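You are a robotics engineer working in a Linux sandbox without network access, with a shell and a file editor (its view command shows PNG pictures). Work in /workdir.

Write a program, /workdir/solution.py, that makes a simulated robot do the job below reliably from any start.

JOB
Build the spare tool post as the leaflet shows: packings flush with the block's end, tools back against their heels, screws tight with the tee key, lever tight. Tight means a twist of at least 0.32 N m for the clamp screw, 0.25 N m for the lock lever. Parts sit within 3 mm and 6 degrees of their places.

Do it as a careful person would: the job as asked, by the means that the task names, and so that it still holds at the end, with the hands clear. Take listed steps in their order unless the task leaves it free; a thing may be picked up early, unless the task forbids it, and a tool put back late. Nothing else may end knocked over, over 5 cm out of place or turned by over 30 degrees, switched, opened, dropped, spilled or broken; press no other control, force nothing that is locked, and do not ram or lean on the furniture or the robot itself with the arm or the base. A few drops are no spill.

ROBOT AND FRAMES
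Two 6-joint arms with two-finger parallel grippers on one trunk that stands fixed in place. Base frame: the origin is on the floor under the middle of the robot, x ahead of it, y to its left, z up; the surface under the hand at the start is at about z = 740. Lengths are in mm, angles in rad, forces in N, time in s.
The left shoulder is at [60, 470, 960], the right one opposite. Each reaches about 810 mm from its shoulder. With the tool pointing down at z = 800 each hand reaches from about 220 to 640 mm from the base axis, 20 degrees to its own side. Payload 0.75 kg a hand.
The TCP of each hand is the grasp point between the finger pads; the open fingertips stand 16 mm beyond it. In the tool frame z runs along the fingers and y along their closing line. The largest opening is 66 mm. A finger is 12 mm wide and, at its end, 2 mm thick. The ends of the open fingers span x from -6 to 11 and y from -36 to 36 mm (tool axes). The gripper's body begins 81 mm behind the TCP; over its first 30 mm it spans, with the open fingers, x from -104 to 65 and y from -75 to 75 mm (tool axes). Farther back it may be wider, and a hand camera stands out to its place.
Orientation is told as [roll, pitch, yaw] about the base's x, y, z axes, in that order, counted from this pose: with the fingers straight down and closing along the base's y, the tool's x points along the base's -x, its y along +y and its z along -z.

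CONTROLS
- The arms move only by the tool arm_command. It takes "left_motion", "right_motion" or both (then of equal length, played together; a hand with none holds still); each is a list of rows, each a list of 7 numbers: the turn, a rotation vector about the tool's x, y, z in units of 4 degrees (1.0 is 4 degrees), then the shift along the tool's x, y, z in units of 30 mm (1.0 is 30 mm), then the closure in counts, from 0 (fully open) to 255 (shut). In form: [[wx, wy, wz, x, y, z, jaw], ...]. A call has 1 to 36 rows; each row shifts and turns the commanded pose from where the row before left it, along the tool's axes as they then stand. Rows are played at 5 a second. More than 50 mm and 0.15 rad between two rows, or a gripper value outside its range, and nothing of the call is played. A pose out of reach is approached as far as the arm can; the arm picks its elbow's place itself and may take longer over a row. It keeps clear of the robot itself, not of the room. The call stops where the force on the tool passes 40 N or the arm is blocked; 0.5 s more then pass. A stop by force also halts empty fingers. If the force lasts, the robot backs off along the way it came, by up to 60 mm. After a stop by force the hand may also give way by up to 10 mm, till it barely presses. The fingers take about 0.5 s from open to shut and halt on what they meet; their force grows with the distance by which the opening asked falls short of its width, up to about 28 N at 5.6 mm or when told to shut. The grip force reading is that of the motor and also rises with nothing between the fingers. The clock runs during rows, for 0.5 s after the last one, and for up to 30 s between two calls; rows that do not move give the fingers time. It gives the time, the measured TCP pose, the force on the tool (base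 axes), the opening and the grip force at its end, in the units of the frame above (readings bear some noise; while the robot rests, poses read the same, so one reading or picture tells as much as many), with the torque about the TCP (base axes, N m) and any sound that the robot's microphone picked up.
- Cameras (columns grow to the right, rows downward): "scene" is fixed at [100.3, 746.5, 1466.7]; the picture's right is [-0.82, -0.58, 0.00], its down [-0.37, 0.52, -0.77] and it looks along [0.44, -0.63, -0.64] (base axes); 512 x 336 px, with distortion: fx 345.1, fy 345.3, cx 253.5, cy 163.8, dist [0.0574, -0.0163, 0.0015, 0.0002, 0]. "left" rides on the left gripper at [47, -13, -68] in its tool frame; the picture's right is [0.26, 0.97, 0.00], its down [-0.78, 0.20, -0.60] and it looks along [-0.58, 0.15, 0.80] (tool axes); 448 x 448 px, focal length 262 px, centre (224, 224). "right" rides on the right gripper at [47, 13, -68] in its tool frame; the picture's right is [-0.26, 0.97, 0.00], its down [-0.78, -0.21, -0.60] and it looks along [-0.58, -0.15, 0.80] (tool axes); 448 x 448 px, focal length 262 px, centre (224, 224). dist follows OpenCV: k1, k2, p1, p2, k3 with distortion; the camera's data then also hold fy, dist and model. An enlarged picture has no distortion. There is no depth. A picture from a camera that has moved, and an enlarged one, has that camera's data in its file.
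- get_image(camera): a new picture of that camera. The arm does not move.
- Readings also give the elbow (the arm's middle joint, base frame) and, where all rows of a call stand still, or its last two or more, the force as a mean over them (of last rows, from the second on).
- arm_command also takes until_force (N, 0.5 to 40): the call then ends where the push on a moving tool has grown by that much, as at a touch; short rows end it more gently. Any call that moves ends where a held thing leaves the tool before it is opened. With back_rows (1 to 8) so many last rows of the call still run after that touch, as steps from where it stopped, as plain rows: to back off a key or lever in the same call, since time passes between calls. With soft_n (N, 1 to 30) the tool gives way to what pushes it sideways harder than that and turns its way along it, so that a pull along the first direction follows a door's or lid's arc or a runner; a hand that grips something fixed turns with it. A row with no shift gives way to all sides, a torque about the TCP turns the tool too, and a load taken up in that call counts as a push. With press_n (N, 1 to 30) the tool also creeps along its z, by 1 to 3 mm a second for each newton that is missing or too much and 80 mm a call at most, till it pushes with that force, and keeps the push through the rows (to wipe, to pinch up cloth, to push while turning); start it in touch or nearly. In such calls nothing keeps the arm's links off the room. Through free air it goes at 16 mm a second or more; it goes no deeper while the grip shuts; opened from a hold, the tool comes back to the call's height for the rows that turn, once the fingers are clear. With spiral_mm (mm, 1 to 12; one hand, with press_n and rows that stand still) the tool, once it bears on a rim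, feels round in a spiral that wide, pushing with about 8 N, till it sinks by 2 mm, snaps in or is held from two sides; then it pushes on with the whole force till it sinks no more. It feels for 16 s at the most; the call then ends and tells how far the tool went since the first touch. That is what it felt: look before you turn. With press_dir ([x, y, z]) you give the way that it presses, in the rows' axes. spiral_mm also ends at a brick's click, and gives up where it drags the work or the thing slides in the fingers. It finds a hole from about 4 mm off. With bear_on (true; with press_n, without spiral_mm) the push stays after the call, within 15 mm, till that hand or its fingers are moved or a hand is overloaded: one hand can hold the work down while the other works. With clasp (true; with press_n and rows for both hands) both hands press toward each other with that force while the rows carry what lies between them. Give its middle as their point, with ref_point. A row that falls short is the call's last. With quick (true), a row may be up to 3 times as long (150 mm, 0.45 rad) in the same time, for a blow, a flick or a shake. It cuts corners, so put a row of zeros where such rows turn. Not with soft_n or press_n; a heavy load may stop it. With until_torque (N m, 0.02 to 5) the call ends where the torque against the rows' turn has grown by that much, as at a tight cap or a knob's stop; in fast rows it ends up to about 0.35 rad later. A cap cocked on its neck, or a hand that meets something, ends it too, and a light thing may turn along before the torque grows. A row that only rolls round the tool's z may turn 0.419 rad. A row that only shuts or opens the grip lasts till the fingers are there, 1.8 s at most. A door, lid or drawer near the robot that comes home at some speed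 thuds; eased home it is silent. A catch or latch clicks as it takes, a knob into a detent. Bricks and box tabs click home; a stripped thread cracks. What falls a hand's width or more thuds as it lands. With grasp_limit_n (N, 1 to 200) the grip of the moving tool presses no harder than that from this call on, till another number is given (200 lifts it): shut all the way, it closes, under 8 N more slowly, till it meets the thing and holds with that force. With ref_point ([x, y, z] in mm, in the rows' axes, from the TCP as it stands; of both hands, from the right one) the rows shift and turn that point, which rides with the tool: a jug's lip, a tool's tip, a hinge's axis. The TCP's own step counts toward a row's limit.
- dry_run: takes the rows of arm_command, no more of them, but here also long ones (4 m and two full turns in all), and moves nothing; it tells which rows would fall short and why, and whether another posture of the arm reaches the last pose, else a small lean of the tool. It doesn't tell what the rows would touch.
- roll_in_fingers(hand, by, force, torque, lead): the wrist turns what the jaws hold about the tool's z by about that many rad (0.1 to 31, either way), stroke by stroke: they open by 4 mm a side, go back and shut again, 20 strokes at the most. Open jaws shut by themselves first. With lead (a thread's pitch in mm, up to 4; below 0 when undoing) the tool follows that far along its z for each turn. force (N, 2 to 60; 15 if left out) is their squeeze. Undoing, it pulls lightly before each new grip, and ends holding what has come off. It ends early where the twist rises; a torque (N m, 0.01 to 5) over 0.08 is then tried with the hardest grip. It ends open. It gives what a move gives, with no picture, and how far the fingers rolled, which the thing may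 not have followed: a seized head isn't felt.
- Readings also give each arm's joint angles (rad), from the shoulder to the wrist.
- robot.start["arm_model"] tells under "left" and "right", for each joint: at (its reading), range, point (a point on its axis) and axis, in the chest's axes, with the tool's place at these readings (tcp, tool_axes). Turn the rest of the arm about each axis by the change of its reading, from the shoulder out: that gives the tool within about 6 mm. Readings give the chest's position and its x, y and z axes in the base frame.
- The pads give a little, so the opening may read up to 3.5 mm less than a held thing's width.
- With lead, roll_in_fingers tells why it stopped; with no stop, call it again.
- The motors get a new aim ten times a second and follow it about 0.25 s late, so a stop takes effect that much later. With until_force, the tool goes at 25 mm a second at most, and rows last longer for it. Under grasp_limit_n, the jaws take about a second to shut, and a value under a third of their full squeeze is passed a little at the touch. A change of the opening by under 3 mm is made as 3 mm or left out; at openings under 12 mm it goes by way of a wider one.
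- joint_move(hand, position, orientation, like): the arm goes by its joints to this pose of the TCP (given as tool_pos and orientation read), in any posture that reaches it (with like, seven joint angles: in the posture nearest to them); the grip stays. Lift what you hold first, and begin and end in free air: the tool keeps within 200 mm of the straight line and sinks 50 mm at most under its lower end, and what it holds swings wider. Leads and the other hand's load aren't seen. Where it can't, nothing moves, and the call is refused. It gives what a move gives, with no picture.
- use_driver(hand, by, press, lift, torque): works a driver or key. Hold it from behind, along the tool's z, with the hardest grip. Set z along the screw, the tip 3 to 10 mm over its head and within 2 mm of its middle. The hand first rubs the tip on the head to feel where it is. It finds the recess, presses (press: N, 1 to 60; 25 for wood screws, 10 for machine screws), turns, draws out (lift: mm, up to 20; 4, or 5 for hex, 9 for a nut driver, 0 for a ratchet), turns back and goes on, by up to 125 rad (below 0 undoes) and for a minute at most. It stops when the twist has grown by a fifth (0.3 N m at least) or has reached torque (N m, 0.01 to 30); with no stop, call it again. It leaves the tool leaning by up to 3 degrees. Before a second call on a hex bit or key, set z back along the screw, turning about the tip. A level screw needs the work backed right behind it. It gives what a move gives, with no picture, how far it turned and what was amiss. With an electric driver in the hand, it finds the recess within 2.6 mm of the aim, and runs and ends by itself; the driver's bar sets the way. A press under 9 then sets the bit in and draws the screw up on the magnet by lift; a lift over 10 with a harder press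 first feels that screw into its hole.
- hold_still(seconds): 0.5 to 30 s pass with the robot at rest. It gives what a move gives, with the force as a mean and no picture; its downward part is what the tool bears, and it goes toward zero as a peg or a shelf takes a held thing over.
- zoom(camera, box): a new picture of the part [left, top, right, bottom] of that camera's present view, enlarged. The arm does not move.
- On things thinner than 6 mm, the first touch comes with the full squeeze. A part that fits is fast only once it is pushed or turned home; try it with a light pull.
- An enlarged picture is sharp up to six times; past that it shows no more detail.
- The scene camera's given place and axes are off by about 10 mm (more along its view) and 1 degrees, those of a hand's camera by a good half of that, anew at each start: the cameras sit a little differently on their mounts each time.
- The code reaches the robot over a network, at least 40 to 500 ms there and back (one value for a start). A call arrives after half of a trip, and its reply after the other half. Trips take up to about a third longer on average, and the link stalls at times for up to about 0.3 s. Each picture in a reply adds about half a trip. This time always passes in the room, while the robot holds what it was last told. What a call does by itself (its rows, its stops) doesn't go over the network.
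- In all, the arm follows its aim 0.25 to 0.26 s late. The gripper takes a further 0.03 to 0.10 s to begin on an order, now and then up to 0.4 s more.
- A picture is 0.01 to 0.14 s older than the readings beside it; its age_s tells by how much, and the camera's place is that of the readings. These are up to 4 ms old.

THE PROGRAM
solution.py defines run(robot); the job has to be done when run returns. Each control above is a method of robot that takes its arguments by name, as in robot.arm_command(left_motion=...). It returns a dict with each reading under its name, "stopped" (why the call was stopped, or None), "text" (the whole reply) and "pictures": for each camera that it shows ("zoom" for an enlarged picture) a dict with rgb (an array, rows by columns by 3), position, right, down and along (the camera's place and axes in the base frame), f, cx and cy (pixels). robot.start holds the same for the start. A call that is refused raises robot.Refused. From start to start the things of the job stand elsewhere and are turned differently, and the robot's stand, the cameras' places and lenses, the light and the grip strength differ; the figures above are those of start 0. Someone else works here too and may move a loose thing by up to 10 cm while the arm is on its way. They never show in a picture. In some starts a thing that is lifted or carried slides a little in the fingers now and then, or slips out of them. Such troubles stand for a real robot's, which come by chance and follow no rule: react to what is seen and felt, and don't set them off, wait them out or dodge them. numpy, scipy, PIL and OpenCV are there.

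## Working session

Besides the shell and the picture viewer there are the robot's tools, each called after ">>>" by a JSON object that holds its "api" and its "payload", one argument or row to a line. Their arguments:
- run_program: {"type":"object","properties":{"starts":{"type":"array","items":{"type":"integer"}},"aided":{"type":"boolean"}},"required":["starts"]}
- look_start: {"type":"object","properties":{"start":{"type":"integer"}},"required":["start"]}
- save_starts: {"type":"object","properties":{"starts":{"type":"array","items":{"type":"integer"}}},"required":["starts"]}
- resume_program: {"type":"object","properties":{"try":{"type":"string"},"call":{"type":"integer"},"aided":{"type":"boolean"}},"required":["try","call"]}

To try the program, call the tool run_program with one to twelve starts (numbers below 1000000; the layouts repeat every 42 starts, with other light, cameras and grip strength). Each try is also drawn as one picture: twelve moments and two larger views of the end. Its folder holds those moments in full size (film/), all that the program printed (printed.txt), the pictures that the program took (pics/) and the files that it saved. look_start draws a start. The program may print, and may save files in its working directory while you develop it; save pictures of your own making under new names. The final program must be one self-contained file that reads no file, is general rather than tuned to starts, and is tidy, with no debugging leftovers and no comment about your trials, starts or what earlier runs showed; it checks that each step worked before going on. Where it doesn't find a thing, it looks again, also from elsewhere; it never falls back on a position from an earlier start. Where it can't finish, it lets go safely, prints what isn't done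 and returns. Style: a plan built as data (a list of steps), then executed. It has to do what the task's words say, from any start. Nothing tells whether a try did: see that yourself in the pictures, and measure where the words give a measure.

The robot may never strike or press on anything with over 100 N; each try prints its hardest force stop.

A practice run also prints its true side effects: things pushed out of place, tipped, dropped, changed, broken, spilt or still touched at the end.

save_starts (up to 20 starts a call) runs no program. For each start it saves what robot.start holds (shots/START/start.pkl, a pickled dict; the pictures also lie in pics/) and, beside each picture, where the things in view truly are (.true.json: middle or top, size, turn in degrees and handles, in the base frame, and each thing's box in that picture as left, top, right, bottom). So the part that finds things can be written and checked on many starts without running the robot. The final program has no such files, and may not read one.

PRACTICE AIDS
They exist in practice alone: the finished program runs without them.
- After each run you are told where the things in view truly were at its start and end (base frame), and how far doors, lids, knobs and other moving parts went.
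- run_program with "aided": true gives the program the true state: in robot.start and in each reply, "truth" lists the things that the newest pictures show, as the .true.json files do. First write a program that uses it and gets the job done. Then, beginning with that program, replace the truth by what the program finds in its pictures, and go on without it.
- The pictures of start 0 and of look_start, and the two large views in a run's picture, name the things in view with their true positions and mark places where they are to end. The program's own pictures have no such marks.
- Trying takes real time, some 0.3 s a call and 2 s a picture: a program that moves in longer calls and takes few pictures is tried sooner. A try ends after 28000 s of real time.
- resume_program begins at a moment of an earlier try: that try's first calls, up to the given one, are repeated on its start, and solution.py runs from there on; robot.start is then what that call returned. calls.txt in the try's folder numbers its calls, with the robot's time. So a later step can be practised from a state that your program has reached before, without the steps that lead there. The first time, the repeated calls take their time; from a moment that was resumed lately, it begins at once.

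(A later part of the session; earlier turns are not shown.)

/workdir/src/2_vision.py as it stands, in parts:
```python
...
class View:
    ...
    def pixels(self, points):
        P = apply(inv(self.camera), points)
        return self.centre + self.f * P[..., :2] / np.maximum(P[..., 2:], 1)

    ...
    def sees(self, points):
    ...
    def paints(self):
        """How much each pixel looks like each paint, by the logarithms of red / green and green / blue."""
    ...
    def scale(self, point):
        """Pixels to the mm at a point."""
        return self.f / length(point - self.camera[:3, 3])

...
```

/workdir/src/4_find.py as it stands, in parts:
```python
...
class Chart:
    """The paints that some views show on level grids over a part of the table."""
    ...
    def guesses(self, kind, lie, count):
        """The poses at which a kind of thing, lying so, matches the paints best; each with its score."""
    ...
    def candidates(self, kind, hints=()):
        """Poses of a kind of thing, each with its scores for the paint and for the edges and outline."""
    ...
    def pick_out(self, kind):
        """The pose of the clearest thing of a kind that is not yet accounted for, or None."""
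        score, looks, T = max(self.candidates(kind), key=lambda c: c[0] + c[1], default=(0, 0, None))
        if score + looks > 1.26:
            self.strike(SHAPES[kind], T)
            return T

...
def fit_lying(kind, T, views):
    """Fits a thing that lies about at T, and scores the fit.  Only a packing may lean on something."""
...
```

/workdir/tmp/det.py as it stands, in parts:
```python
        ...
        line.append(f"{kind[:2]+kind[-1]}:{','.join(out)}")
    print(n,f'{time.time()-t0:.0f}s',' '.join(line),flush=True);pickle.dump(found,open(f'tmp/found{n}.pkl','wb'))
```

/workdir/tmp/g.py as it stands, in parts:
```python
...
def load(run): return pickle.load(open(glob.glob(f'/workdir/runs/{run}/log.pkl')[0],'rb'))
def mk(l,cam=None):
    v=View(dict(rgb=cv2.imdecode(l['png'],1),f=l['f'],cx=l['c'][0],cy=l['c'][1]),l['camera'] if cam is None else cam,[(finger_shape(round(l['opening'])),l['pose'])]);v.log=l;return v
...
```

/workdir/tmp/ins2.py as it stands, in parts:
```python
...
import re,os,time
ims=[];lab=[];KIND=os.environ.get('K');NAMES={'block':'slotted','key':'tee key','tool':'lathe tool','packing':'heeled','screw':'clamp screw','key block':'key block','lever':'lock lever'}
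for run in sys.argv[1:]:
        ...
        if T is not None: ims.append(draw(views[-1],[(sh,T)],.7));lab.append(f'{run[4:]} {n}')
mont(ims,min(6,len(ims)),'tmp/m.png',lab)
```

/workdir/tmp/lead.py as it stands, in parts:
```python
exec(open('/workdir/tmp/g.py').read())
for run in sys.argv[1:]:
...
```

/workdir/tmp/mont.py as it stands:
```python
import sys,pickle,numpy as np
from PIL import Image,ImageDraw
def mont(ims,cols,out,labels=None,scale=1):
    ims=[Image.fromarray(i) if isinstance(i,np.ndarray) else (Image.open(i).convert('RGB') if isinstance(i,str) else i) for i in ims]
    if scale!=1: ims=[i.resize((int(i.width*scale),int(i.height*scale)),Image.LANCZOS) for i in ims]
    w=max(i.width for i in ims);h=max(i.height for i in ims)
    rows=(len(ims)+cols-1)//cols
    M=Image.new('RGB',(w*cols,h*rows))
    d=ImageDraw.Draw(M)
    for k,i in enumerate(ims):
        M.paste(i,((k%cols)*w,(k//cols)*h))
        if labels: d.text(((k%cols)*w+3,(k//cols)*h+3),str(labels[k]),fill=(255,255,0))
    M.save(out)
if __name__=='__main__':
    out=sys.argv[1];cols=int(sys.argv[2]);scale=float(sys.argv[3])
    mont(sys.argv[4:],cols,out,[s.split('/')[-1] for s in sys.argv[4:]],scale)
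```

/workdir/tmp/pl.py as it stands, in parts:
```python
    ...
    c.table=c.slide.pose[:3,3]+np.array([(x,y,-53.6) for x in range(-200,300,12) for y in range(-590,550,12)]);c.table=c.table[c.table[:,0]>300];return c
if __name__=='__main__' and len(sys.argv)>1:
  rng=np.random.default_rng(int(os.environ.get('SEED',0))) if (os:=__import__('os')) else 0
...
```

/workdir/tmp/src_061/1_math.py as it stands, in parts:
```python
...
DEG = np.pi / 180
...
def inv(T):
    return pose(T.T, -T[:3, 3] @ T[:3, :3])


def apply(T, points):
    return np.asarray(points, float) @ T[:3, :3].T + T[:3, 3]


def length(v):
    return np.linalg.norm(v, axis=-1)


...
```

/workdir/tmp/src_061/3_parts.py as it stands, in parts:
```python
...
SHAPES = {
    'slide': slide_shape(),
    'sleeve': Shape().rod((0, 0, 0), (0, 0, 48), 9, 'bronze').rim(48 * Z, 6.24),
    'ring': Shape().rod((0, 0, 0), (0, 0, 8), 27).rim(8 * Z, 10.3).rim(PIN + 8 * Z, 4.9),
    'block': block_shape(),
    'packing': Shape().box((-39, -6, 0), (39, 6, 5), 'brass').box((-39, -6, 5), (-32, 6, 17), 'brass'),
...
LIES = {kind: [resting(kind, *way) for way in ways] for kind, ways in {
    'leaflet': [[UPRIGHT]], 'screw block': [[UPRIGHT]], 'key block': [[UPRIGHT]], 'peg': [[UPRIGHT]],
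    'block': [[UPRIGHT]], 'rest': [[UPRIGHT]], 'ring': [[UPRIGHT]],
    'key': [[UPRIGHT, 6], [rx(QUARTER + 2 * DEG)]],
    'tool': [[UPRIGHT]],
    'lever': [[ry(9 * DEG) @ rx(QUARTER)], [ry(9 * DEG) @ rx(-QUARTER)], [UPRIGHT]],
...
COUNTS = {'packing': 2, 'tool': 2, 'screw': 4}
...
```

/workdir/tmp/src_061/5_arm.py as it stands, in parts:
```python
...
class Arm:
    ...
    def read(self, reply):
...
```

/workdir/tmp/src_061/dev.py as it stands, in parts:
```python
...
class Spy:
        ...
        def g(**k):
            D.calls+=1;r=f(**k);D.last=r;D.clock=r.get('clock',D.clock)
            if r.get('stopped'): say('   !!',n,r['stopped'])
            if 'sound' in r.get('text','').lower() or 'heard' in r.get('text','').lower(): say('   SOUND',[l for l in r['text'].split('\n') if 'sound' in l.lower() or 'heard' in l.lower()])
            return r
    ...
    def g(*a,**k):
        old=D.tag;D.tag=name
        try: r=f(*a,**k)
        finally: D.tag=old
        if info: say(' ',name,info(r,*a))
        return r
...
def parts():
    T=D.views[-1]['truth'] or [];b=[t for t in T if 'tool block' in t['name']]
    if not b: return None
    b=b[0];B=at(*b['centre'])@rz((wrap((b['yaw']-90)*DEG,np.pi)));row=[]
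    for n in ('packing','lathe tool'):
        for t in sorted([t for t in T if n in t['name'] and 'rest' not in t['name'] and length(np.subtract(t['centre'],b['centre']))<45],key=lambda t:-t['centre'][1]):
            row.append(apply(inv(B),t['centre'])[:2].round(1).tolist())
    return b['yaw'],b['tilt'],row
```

```bash
cd /workdir; cat > tmp/sv.py <<'EOF'
# sv.py runs... : replay the first survey, compare with truth
exec(open('/workdir/tmp/g.py').read())
import os,time
NAMES={'block':'slotted','key':'tee key','tool':'lathe tool','packing':'heeled','screw':'clamp screw','lever':'lock lever','sleeve':'sleeve','ring':'ring','collar':'collar','washer':'washer'}
def survey_of(run):
    L=load(run);s0=pickle.load(open(f'/workdir/runs/{run}/state_0.pkl','rb'))
    ls=[l for l in L if s0['call']<l['call']<=s0['call']+34 and l['tag'] in('','survey')][:14]
    stud=s0['things'][0]['pose'];V=[mk(l) for l in ls]
    for v in V: v.blockers.append((SHAPES['slide'],stud))
    Tr={}
    for l in ls:
        for t in l['truth'] or []: Tr[t['name'],round(t['centre'][0]/4),round(t['centre'][1]/4)]=t
    return V,stud,list(Tr.values())
if __name__=='__main__':
  for run in sys.argv[1:]:
    V,stud,Tr=survey_of(run);t0=time.time()
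    chart=Chart(V,stud[:2,3]+[-260,-620],stud[:2,3]+[450,620]);out=[]
    for kind in LIES:
        true=[t for t in Tr if kind in NAMES and NAMES[kind] in t['name'] and 'block' not in t['name'].replace('tool block','') and 'peg' not in t['name'] and 'rest' not in t['name']]
        for _ in range(COUNTS.get(kind,1)):
            c=max(chart.candidates(kind),key=lambda c:c[0]+c[1],default=(0,0,None));T=chart.pick_out(kind)
            if kind not in NAMES:
                if T is None: out.append(f'NO {kind}')
                continue
            if T is None: out.append(f'NO {kind} {c[0]:.2f}+{c[1]:.2f}');continue
            m=apply(T,SHAPES[kind].middle);d=[length(np.subtract(t['centre'][:2],m[:2])) for t in true]
            if d and min(d)<14: t=true.pop(int(np.argmin(d)));out.append(f'{kind[:3]} {c[0]:.2f}+{c[1]:.2f}') if os.environ.get('A') or c[0]+c[1]<1.5 else None
            else: out.append(f'PHANTOM {kind} {m.round()} {c[0]:.2f}+{c[1]:.2f}')
        out+=[f"MISSED {kind} {t['centre']} t{t['tilt']}" for t in true]
    print(run,len(V),f'{time.time()-t0:.0f}s',' | '.join(out),flush=True)
EOF
ls -d runs/05[6-9]* runs/06* | while read d; do [ -f $d/state_0.pkl -a -f $d/log.pkl ] && basename $d; done | tr '\n' ' '; python - <<'EOF'
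import pickle
L=pickle.load(open('/workdir/runs/061_start58/log.pkl','rb'))
print({t['name'] for l in L[:40] for t in l['truth'] or []})
EOF
```

```text
058_start0 058_start1 058_start10 058_start11 058_start2 058_start7 061_start42 061_start44 061_start50 061_start53 061_start54 061_start58 {'heeled packing', 'lock lever', 'green lathe tool', 'key block', 'screw block', 'seating ring', 'bronze pivot sleeve', 'red tee key', 'tall post collar', 'washer peg', 'tool post leaflet', 'brass thrust washer', 'clamp screw', 'slotted tool block', 'packing rest'}
```

```bash
cd /workdir; (python tmp/sv.py 058_start0 058_start1 058_start10 058_start11 058_start2 058_start7 > tmp/o1 2>&1 &  python tmp/sv.py 061_start42 061_start44 061_start50 061_start53 061_start54 061_start58 > tmp/o2 2>&1; wait); cat tmp/o1 tmp/o2; ls runs | grep -E "^01[5-9]|^02" | tr '\n' ' '
```

```text
058_start0 14 40s 
058_start1 14 43s scr 0.60+0.80
058_start10 14 37s scr 0.54+0.84
058_start11 14 36s 
058_start2 14 37s scr 0.49+1.01 | scr 0.59+0.88 | scr 0.51+0.91
058_start7 14 53s 
061_start42 14 43s 
061_start44 14 39s 
061_start50 14 42s PHANTOM packing [467. 400. 749.] 0.45+1.09 | MISSED packing [311.0, 443.0, 751.0] t91
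061_start53 14 35s scr 0.56+0.90 | scr 0.59+0.75
061_start54 14 39s 
061_start58 14 37s NO rest | PHANTOM screw [206. 662. 761.] 0.33+0.95 | NO screw 0.43+0.82 | MISSED screw [288.0, -217.0, 745.0] t81 | MISSED screw [327.0, -236.0, 761.0] t0
015_start1 016_start1 017_start0 017_start1 017_start10 017_start11 017_start2 017_start3 017_start4 017_start5 017_start6 017_start7 017_start8 017_start9 018_start0 019_start0 020_start0 021_start0 022_start0 023_start0 024_start0 025_start0 026_start0 027_start0 028_start0 029_start0 
```

```bash
cd /workdir; cat > tmp/v1.py <<'EOF'
exec(open('/workdir/tmp/sv.py').read().split("if __name__")[0])
ims=[];lab=[]
for run,pt in (('061_start58',(310,-225,750)),('061_start50',(311,443,750)),('061_start50',(467,400,749))):
    V,stud,Tr=survey_of(run);pt=np.array(pt,float)
    vs=sorted(V,key=lambda v:-v.sees(pt[None]).mean()*v.scale(pt))[:3]
    for v in vs:
        u=v.pixels(pt).astype(int);im=np.pad((255*(v.rgb/255)**.7).astype(np.uint8),((70,70),(70,70),(0,0)))
        u=np.clip(u,0,447);ims.append(cv2.resize(im[u[1]:u[1]+140,u[0]:u[0]+140][::-1,::-1],None,fx=3,fy=3,interpolation=cv2.INTER_CUBIC));lab.append(run)
    print([(t['name'],t['centre'],t['yaw'],t['tilt']) for t in Tr if length(np.subtract(t['centre'],pt))<110])
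mont(ims,3,'tmp/m.png',lab)
EOF
python tmp/v1.py
```

```text
[('screw block', [325.0, -214.0, 751.0], -84.0, 0), ('clamp screw', [288.0, -217.0, 745.0], 74.0, 81), ('clamp screw', [327.0, -236.0, 761.0], -84.0, 0)]
[('heeled packing', [311.0, 443.0, 751.0], 87.0, 91), ('packing rest', [302.0, 401.0, 747.0], -94.0, 0)]
[('heeled packing', [436.0, 424.0, 748.0], -125.0, 0), ('green lathe tool', [519.0, 373.0, 746.0], -125.0, 0)]
```

View /workdir/tmp/m.png

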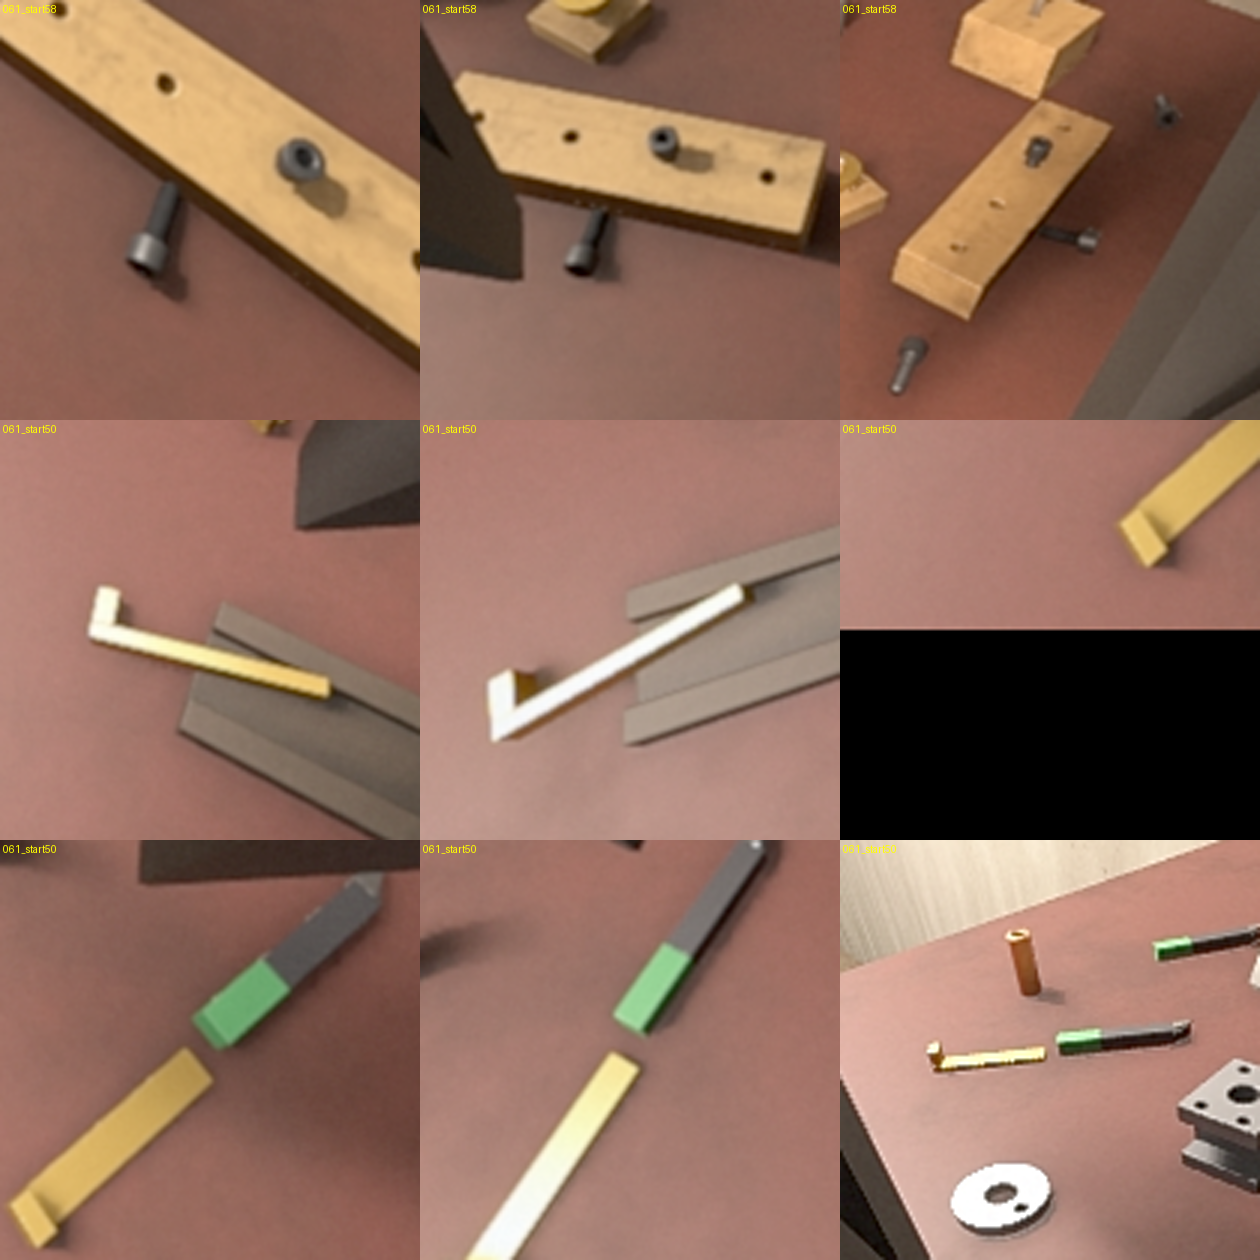

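```bash
cd /workdir; cat > tmp/v1.py <<'EOF'
exec(open('/workdir/tmp/sv.py').read().split("if __name__")[0])
for run,kinds in (('061_start58',('rest','screw')),('061_start50',('packing',))):
    V,stud,Tr=survey_of(run)
    chart=Chart(V,stud[:2,3]+[-260,-620],stud[:2,3]+[450,620])
    for kind in LIES:
        if kind in kinds:
            print(run,kind,[(t['centre'],t['yaw'],t['tilt']) for t in Tr if kind in t['name'] and 'block' not in t['name']])
            for lie in range(len(LIES[kind])):
              for s,T in chart.guesses(kind,lie,9 if kind=='screw' else 3):
                middle = apply(T, SHAPES[kind].middle)
                views = sorted(chart.views, key=lambda v: -v.sees(apply(T, SHAPES[kind].corners)).mean() * v.scale(middle))[:2]
                U,looks=fit_lying(kind,T,views);print('   ',lie,f'{s:.2f} {looks:.2f}',middle.round(),apply(U,SHAPES[kind].middle).round())
        for _ in range(COUNTS.get(kind,1)): chart.pick_out(kind)
    C=np.array([(90,30,30),(200,200,220),(255,255,0),(255,0,255),(255,120,0),(0,255,0),(255,0,0),(-200,-200,0)])
    if 'screw' in kinds: mont([np.uint8((np.float32(chart.paints[l])@C).clip(0,255)*(.5+.5*chart.table[...,None]))[::-1,::-1].copy() for l in (0,4)],1,'tmp/m.png',scale=2)
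EOF
python tmp/v1.py
```

```text
061_start58 rest [([277.0, 344.0, 747.0], -119.0, 0)]
    0 0.44 0.58 [548. 137. 747.] [546. 138. 747.]
    0 0.43 0.61 [544. 129. 747.] [547. 117. 747.]
    0 0.43 0.54 [552. 133. 747.] [545. 138. 747.]
061_start58 screw [([304.0, -369.0, 745.0], -123.0, 81), ([296.0, -79.0, 745.0], 108.0, 81), ([288.0, -217.0, 745.0], 74.0, 81), ([327.0, -236.0, 761.0], -84.0, 0)]
    0 0.73 0.87 [ 308. -371.  746.] [ 307. -372.  745.]
    0 0.66 0.52 [ 306. -365.  746.] [ 311. -371.  746.]
    0 0.60 1.05 [302. -79. 746.] [302. -79. 746.]
    0 0.54 0.66 [ 308. -369.  746.] [ 305. -373.  745.]
    0 0.53 0.53 [ 308. -371.  746.] [ 309. -372.  746.]
    0 0.52 0.68 [ 308. -365.  746.] [ 308. -371.  746.]
    0 0.50 0.72 [302. -81. 746.] [301. -76. 746.]
    0 0.48 0.42 [ 308. -359.  746.] [ 309. -363.  746.]
    0 0.47 0.77 [ 296. -217.  746.] [ 294. -219.  746.]
    1 0.47 0.40 [ 296. -361.  761.] [ 293. -364.  761.]
    1 0.46 0.53 [ 234. -529.  761.] [ 231. -530.  761.]
    1 0.36 0.34 [ 300. -373.  761.] [ 303. -375.  761.]
    1 0.35 0.46 [ 248. -531.  761.] [ 252. -528.  761.]
    1 0.33 0.95 [202. 653. 761.] [206. 662. 761.]
    1 0.32 0.46 [ 604. -523.  761.] [ 600. -522.  761.]
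    1 0.29 0.71 [290. 653. 761.] [291. 662. 761.]
    1 0.25 0.37 [ 692. -135.  761.] [ 690. -122.  761.]
    1 0.25 0.41 [ 490. -529.  761.] [ 493. -533.  761.]
061_start50 packing [([311.0, 443.0, 751.0], 87.0, 91), ([436.0, 424.0, 748.0], -125.0, 0), ([302.0, 401.0, 747.0], -94.0, 0)]
    0 0.78 1.57 [431. 424. 748.] [431. 423. 751.]
    0 0.66 1.45 [431. 424. 748.] [431. 423. 750.]
    0 0.45 1.09 [471. 400. 748.] [467. 400. 749.]
    1 0.43 0.68 [427. 420. 746.] [429. 423. 743.]
    1 0.42 0.66 [431. 428. 746.] [430. 421. 746.]
    1 0.34 0.72 [467. 404. 746.] [465. 399. 746.]
    2 0.44 0.68 [423. 420. 746.] [431. 415. 746.]
    2 0.42 0.81 [435. 428. 746.] [433. 427. 746.]
    2 0.26 1.05 [295. 436. 746.] [295. 440. 748.]
    3 0.64 1.58 [427. 424. 756.] [431. 423. 752.]
    3 0.61 1.46 [427. 424. 756.] [430. 423. 752.]
    3 0.38 1.08 [463. 404. 756.] [461. 404. 753.]
    4 0.45 1.56 [431. 424. 760.] [431. 423. 753.]
    4 0.39 0.89 [427. 420. 760.] [427. 420. 761.]
    4 0.29 1.05 [455. 404. 760.] [462. 404. 756.]
    5 0.47 1.35 [427. 424. 760.] [430. 423. 753.]
    5 0.42 1.48 [427. 424. 760.] [431. 423. 754.]
    5 0.31 1.01 [459. 404. 760.] [462. 404. 755.]
```

View /workdir/tmp/m.png

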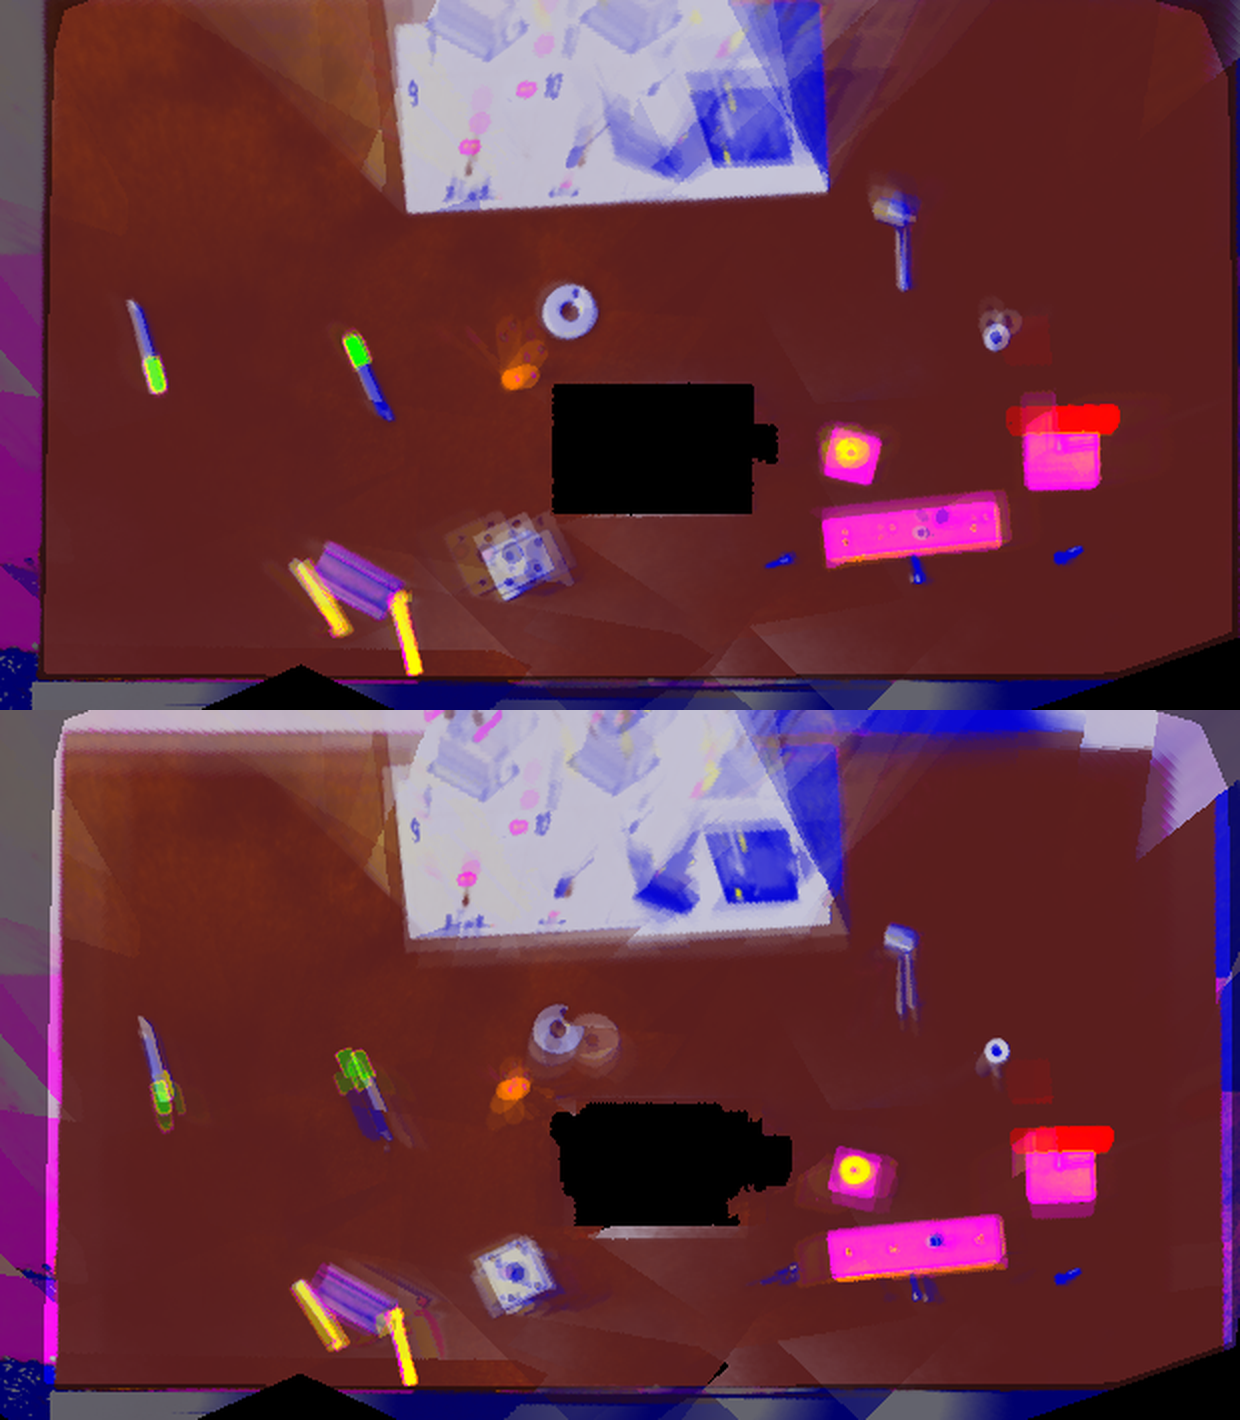

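```bash
cd /workdir; for r in 061_start53 061_start54; do ./L $r | grep -E "crank |pull |pulled|cranked|!!" | tail -32 | cut -c1-140; done; ./L 060_start10 | grep -E "pull |pulled|!!" | head -14 | cut -c1-140
```

```text
1338 3036s crank 1800 [-2.19 -0.23 -0.3]
1339 3037s crank 1820 [-2.25 -1.4 -0.25]
1340 3039s crank 1840 [-2.67 -0.37 -0.13]
1341 3041s crank 1860 [-2.94 -2.48 -0.97]
1342 3042s crank 1880 [-2. -1.13 -0.24]
1343 3044s crank 1900 [-2.48 -0.17 -1.63]
1344 3046s crank 1920 [-5.77 -1.01 -1.91]
1345 3048s crank 1940 [-2.61 0.8 -1.87]
1346 3049s crank 1960 [-3.85 -0.1 -1.85]
1347 3051s crank 1980 [-3.27 2.02 -3.55]
1348 3052s crank 2000 [-2.35 2.86 -3.41]
1349 3054s crank 2020 [-1.29 2.09 -1.88]
1350 3056s crank 2040 [-0.78 2.02 -1.32]
1351 3058s crank 2060 [0.25 2.66 -1.26]
1352 3059s crank 2080 [1.15 2.07 0.21]
1353 3061s crank 2100 [-0.94 0.62 1.24]
1354 3063s crank 2120 [0.03 0.11 1.89]
1355 3064s crank 2140 [-1.46 -0.04 1.17]
1356 3066s crank 2160 [-1.1 -0.17 0.26]
1357 3068s crank 2180 [-1.05 -2.36 -0.62]
1361 3074s cranked [-0.1 0.0 82.4 | -0.1 0.7 -17.8] ([435.0, 22.0, 899.0], -107.0, 0)
1375 3107s pull 8 0.04 (rot [-0.06 0.17 -0.62] mm [-0.63 -0.29 0.92]) [0.5, -3.7, 1.6] [0.05, 0.02, 0.07] 9.7
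1376 3109s pull 16 0.09 (rot [0.26 -0.04 -0.84] mm [-1.17 -0.91 0.85]) [0.4, -1.1, 3.0] [0.24, 0.2, 0.23] 9.7
1377 3110s pull 24 0.12 (rot [0.6 -0.42 -1.39] mm [-1.62 -1.08 1.04]) [-0.3, -2.0, 0.8] [0.16, 0.28, 0.33] 9.7
1378 3112s pull 32 0.35 (rot [0.42 -0.56 -1.64] mm [-4.43 -3.4 0.98]) [0.1, 3.6, -0.7] [-0.02, 0.1, 0.36] 10.6
1379 3114s pull 36 0.49 (rot [0.58 -0.6 -1.79] mm [-6.25 -4.72 1.19]) [3.0, -0.7, -1.3] [0.02, 0.18, 0.28] 11.1
1380 3116s pull 40 0.59 (rot [0.27 -0.79 -2.29] mm [-7.5 -5.65 1.29]) [-0.5, 4.5, -4.4] [-0.07, 0.05, 0.3] 11.3
1381 3118s pull 44 0.7 (rot [0.41 -0.84 -2.01] mm [-8.62 -6.34 1.4]) [2.2, 2.4, -3.3] [-0.13, 0.01, 0.47] 11.8
1382 3120s pull 48 0.83 (rot [0.41 -0.52 -2.47] mm [-9.99 -6.51 1.71]) [7.4, -1.9, -1.3] [0.07, 0.43, 0.28] 12.2
1383 3121s pull 52 0.93 (rot [0.52 -0.65 -2.62] mm [-11.14 -6.61 1.74]) [8.4, -2.1, 0.1] [0.07, 0.26, 0.3] 12.5
1384 3123s pull 56 1.1 (rot [0.54 -0.74 -3.32] mm [-12.85 -7.23 1.98]) [5.5, 1.4, -1.8] [-0.09, 0.24, 0.54] 13.0
1389 3132s pulled [-1.2 -0.0 83.1 | -0.4 1.4 -50.5] ([427.0, 9.0, 899.0], -141.0, 0)
1752 3716s cranked [0.5 -0.1 84.2 | 0.6 -0.4 134.8] ([542.0, 50.0, 899.0], 41.0, 0)
1759 3732s crank 0 [0.2 1.01 -0.88]
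1760 3733s crank 20 [-0.29 -0.59 0.46]
1761 3735s crank 40 [0.01 0.69 0.61]
1762 3736s crank 60 [1.19 0.48 1.23]
1763 3738s crank 80 [1.2 -0.01 0.3]
1764 3739s crank 100 [-0.19 -0.38 0.39]
1765 3741s crank 120 [-0.15 0.21 0.02]
1766 3742s crank 140 [-0.16 -0.36 -0.43]
1767 3744s crank 160 [0.34 0.86 -0.73]
1768 3746s crank 180 [-1.01 1.26 -1.29]
1769 3747s crank 200 [-0.89 0.49 -1.28]
1770 3749s crank 220 [-4.88 -4.51 -2.97]
1771 3750s crank 240 [-12.17 -12.27 -3.6]
1775 3757s cranked [0.5 1.0 83.5 | -0.3 0.6 -52.9] ([577.0, 9.0, 899.0], -140.0, 0)
1786 3781s pull 8 0.09 (rot [-0.12 0.64 -0.32] mm [-1.12 -0.88 -0.2]) [3.2, 3.3, -2.8] [0.0, -0.24, -0.11] 9.7
1787 3783s pull 16 0.14 (rot [-0.13 0.81 -0.17] mm [-2.07 -0.9 -0.05]) [5.3, 4.8, -3.6] [0.01, -0.26, -0.09] 9.7
1788 3785s pull 24 0.23 (rot [-0.13 1.3 -0.17] mm [-3.51 -1.12 -0.19]) [8.1, 5.8, -4.1] [0.01, -0.25, 0.07] 9.9
1789 3786s pull 32 0.27 (rot [-0.1 1.12 0.09] mm [-4.25 -0.19 -1.16]) [12.0, 11.0, -5.5] [-0.09, 0.05, 0.19] 9.9
1790 3788s !! arm_command stopped in row 5 (right hand): the held thing left the tool
1812 3833s pull 8 0.17 (rot [-0.1 0.9 0.32] mm [-2.65 -0.14 -2.89]) [4.4, 3.4, -4.7] [0.05, -0.25, -0.03] 9.7
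1813 3835s !! arm_command stopped in row 5 (right hand): the held thing left the tool
1832 3876s pull 8 0.23 (rot [-0.18 1.08 0.3] mm [-3.64 0.22 0.22]) [14.9, 10.3, -4.7] [-0.21, -0.18, 0.13] 10.1
1833 3878s pull 16 0.39 (rot [-0.07 1.42 0.34] mm [-6.17 1.15 -0.07]) [17.3, 14.6, -6.6] [-0.12, -0.23, 0.16] 10.5
1834 3880s pull 20 0.26 (rot [-0.37 1.01 0.55] mm [-3.91 1.54 -5.76]) [3.8, 2.9, -2.6] [0.14, -0.22, -0.05] 9.0
1835 3881s !! arm_command stopped in row 4 (right hand): the held thing left the tool
1854 3921s pull 8 0.32 (rot [-0.29 0.65 0.56] mm [-5. 0.73 1.82]) [16.5, 12.0, 0.3] [-0.04, -0.11, 0.17] 10.3
1855 3923s pull 12 0.42 (rot [0.15 1.44 0.46] mm [-6.56 1.22 1.73]) [18.4, 13.5, -3.6] [-0.29, -0.05, 0.43] 10.7
1856 3924s pull 16 0.5 (rot [0.12 1.66 0.4] mm [-7.45 2.86 0.41]) [22.6, 13.1, -1.4] [-0.34, 0.19, 0.72] 11.1
1857 3926s pull 20 0.83 (rot [0.04 1.72 0.85] mm [-9.19 5.25 -1.27]) [16.9, 11.9, -3.3] [-0.06, -0.2, 0.31] 12.2
1858 3928s pull 24 1.1 (rot [0.18 1.59 1.14] mm [-11.47 6.89 -1.89]) [16.8, 8.8, -5.1] [0.02, -0.17, 0.34] 13.0
1863 3936s pulled [-0.2 0.5 83.1 | -1.5 1.7 -96.9] ([559.0, 3.0, 899.0], 178.0, 0)
1594 3552s pull 8 0.11 (rot [-0.62 0.13 0.64] mm [-0.11 1.08 0.52]) [-1.8, 1.9, -0.2] [-0.07, 0.0, 0.06] 9.7
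1595 3554s pull 16 0.24 (rot [-0.74 0.8 1.23] mm [-0.22 0.6 0.82]) [1.7, -2.5, -0.3] [0.14, 0.26, 0.3] 9.7
1596 3556s pull 24 0.48 (rot [-0.78 0.73 1.94] mm [2.24 3.43 0.29]) [0.6, 2.2, -1.0] [-0.2, 0.08, 0.39] 10.8
1597 3557s pull 28 0.53 (rot [-0.49 0.94 2.22] mm [3.55 4.68 -0.7]) [-0.4, 5.2, -1.2] [-0.23, -0.07, 0.35] 10.9
1598 3559s pull 32 0.49 (rot [-0.53 0.79 2.77] mm [4.91 6.01 -1.05]) [4.2, -0.2, -1.4] [0.08, 0.4, 0.4] 11.4
1599 3561s pull 36 0.54 (rot [-0.5 0.89 2.6] mm [5.66 6.5 -1.]) [3.5, 0.4, -4.2] [-0.02, 0.22, 0.44] 11.8
1600 3563s pull 40 0.55 (rot [-0.59 0.93 2.82] mm [6.6 7.02 -1.2]) [0.2, 2.1, -3.3] [-0.17, 0.03, 0.47] 12.1
1601 3565s pull 44 0.74 (rot [-0.65 1.02 3.28] mm [7.56 7.49 -1.35]) [3.1, 1.8, -4.3] [-0.14, 0.09, 0.6] 12.7
1602 3566s pull 48 0.65 (rot [-0.47 0.58 3.44] mm [9.44 8.71 -1.55]) [5.0, 2.4, 0.4] [0.06, 0.44, 0.44] 13.5
1603 3568s pull 52 0.71 (rot [-0.51 1.06 3.85] mm [10.59 9.85 -1.28]) [8.1, -1.9, -2.3] [-0.11, 0.27, 0.55] 14.3
1604 3570s pull 56 0.66 (rot [-0.51 0.99 4.13] mm [12.29 11.02 -1.38]) [12.9, -4.2, -1.9] [0.07, 0.4, 0.44] 15.3
1605 3572s pull 60 0.59 (rot [-0.39 0.89 4.53] mm [13.93 11.68 -1.53]) [17.7, -8.7, -0.3] [0.15, 0.49, 0.37] 16.2
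1606 3574s pull 64 0.9 (rot [-0.43 0.66 5.18] mm [15.52 12.31 -1.39]) [15.7, -8.7, -2.0] [0.1, 0.29, 0.72] 17.2
```

```bash
cd /workdir; cat > tmp/v1.py <<'EOF'
exec(open('/workdir/tmp/g.py').read())
ims=[];lab=[]
def crop(l,pt,r=16):
    v=mk(l);u=v.pixels(pt);s=v.scale(pt)*r
    if not v.sees(pt[None])[0] or s<30: return
    M=np.array([[s/150,0,u[0]-s],[0,s/150,u[1]-s]])
    ims.append(cv2.warpAffine((255*(v.rgb/255)**.6).astype(np.uint8),M,(300,300),flags=cv2.WARP_INVERSE_MAP|cv2.INTER_CUBIC)[::-1,::-1].copy());lab.append(f"{l['call']} {l['tag']}")
for run in('061_start53','061_start54','061_start42'):
    for l in load(run):
        f=[f for f in l['fits'] if f[0]=='tool']
        if f and l['tag'] in('inspect','take') and len(ims)<16: crop(l,apply(l['camera']@inv(f[-1][5])@max(f,key=lambda f:f[2])[1],(40,0,6)))
mont(ims,4,'tmp/m.png',lab)
EOF
python tmp/v1.py
```

```text
(no output)
```

View /workdir/tmp/m.png

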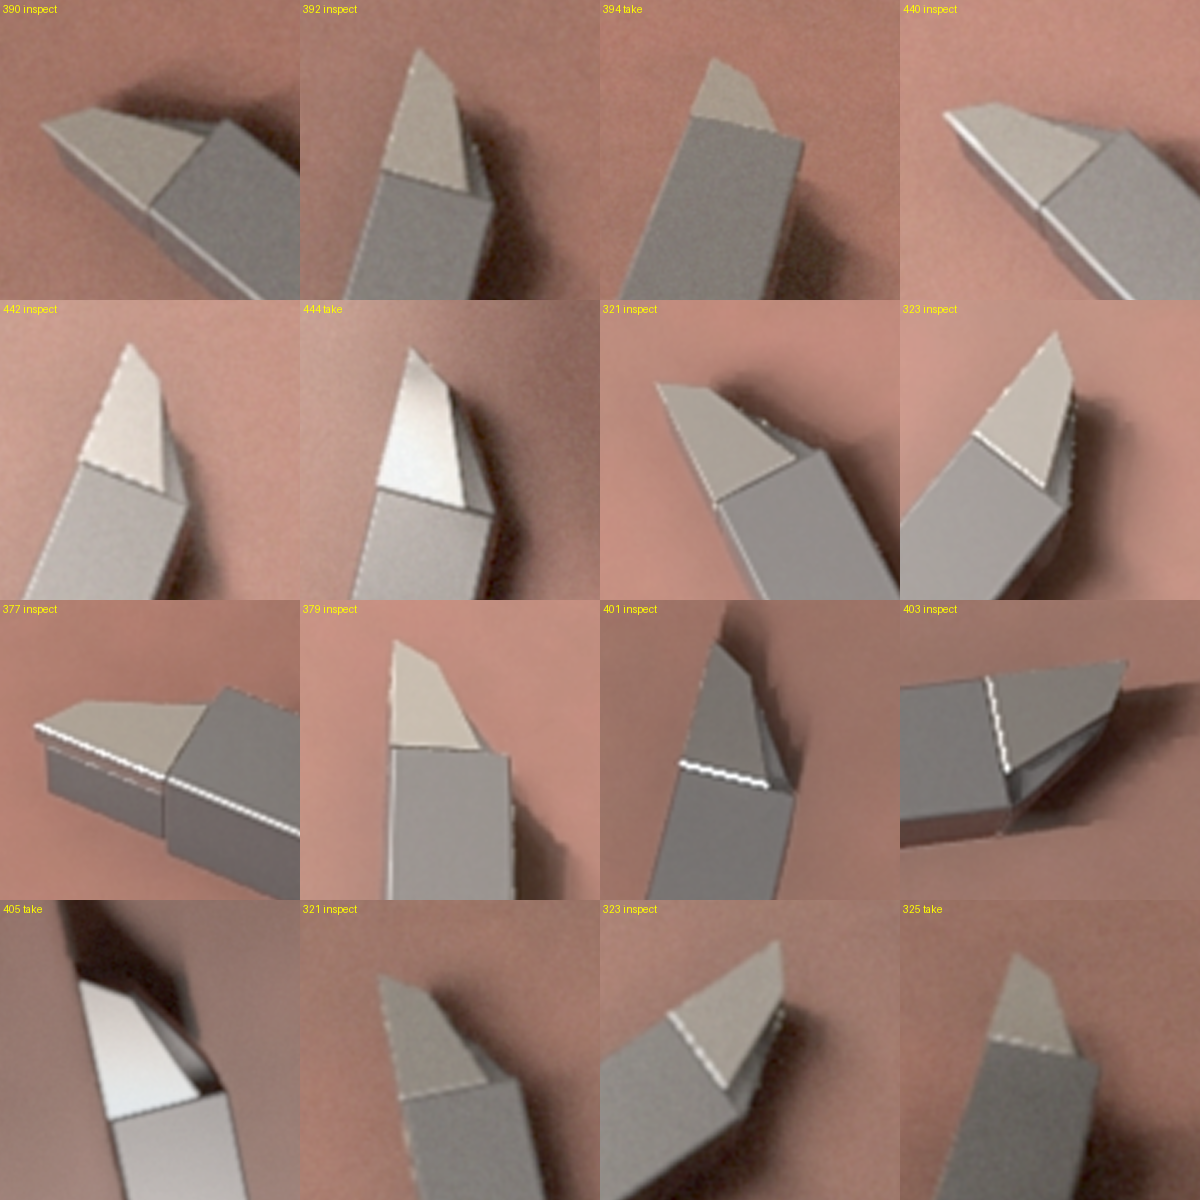

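```bash
cd /workdir; cat > tmp/v1.py <<'EOF'
exec(open('/workdir/tmp/g.py').read())
ims=[];lab=[];keep=[]
def crop(l,pt,r=20):
    v=mk(l);u=v.pixels(pt);s=v.scale(pt)*r
    if not v.sees(pt[None])[0] or s<25: return
    M=np.array([[s/150,0,u[0]-s],[0,s/150,u[1]-s]])
    ims.append(cv2.warpAffine((255*(v.rgb/255)**.6).astype(np.uint8),M,(300,300),flags=cv2.WARP_INVERSE_MAP|cv2.INTER_CUBIC)[::-1,::-1].copy());lab.append(f"{l['call']} {l['tag']}")
for run in('058_start2','061_start44','061_start58'):
    n=len(ims)
    for l in load(run):
        for t in l['truth'] or []:
            if 'lathe' in t['name'] and t['tilt']>45 and len(ims)<n+8:
                a=(t['yaw']+90)*DEG;crop(l,np.array(t['centre'])+38*np.array([np.cos(a),np.sin(a),0]));print(run,l['call'],t['centre'],t['yaw'],t['tilt']) if len(ims)==n+1 else None
mont(ims,4,'tmp/m.png',lab)
EOF
python tmp/v1.py | head
```

```text
058_start2 436 [500.0, 284.0, 746.0] -13.0 90
061_start44 430 [469.0, 13.0, 800.0] -91.0 180
061_start44 431 [469.0, 13.0, 800.0] -91.0 180
061_start44 434 [469.0, 13.0, 800.0] -91.0 180
061_start44 435 [469.0, 13.0, 800.0] -91.0 180
061_start44 439 [469.0, 13.0, 800.0] -91.0 180
061_start44 440 [469.0, 13.0, 800.0] -91.0 180
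061_start44 450 [469.0, 13.0, 800.0] -91.0 180
061_start44 451 [469.0, 13.0, 800.0] -91.0 180
061_start44 454 [469.0, 13.0, 800.0] -91.0 180
```

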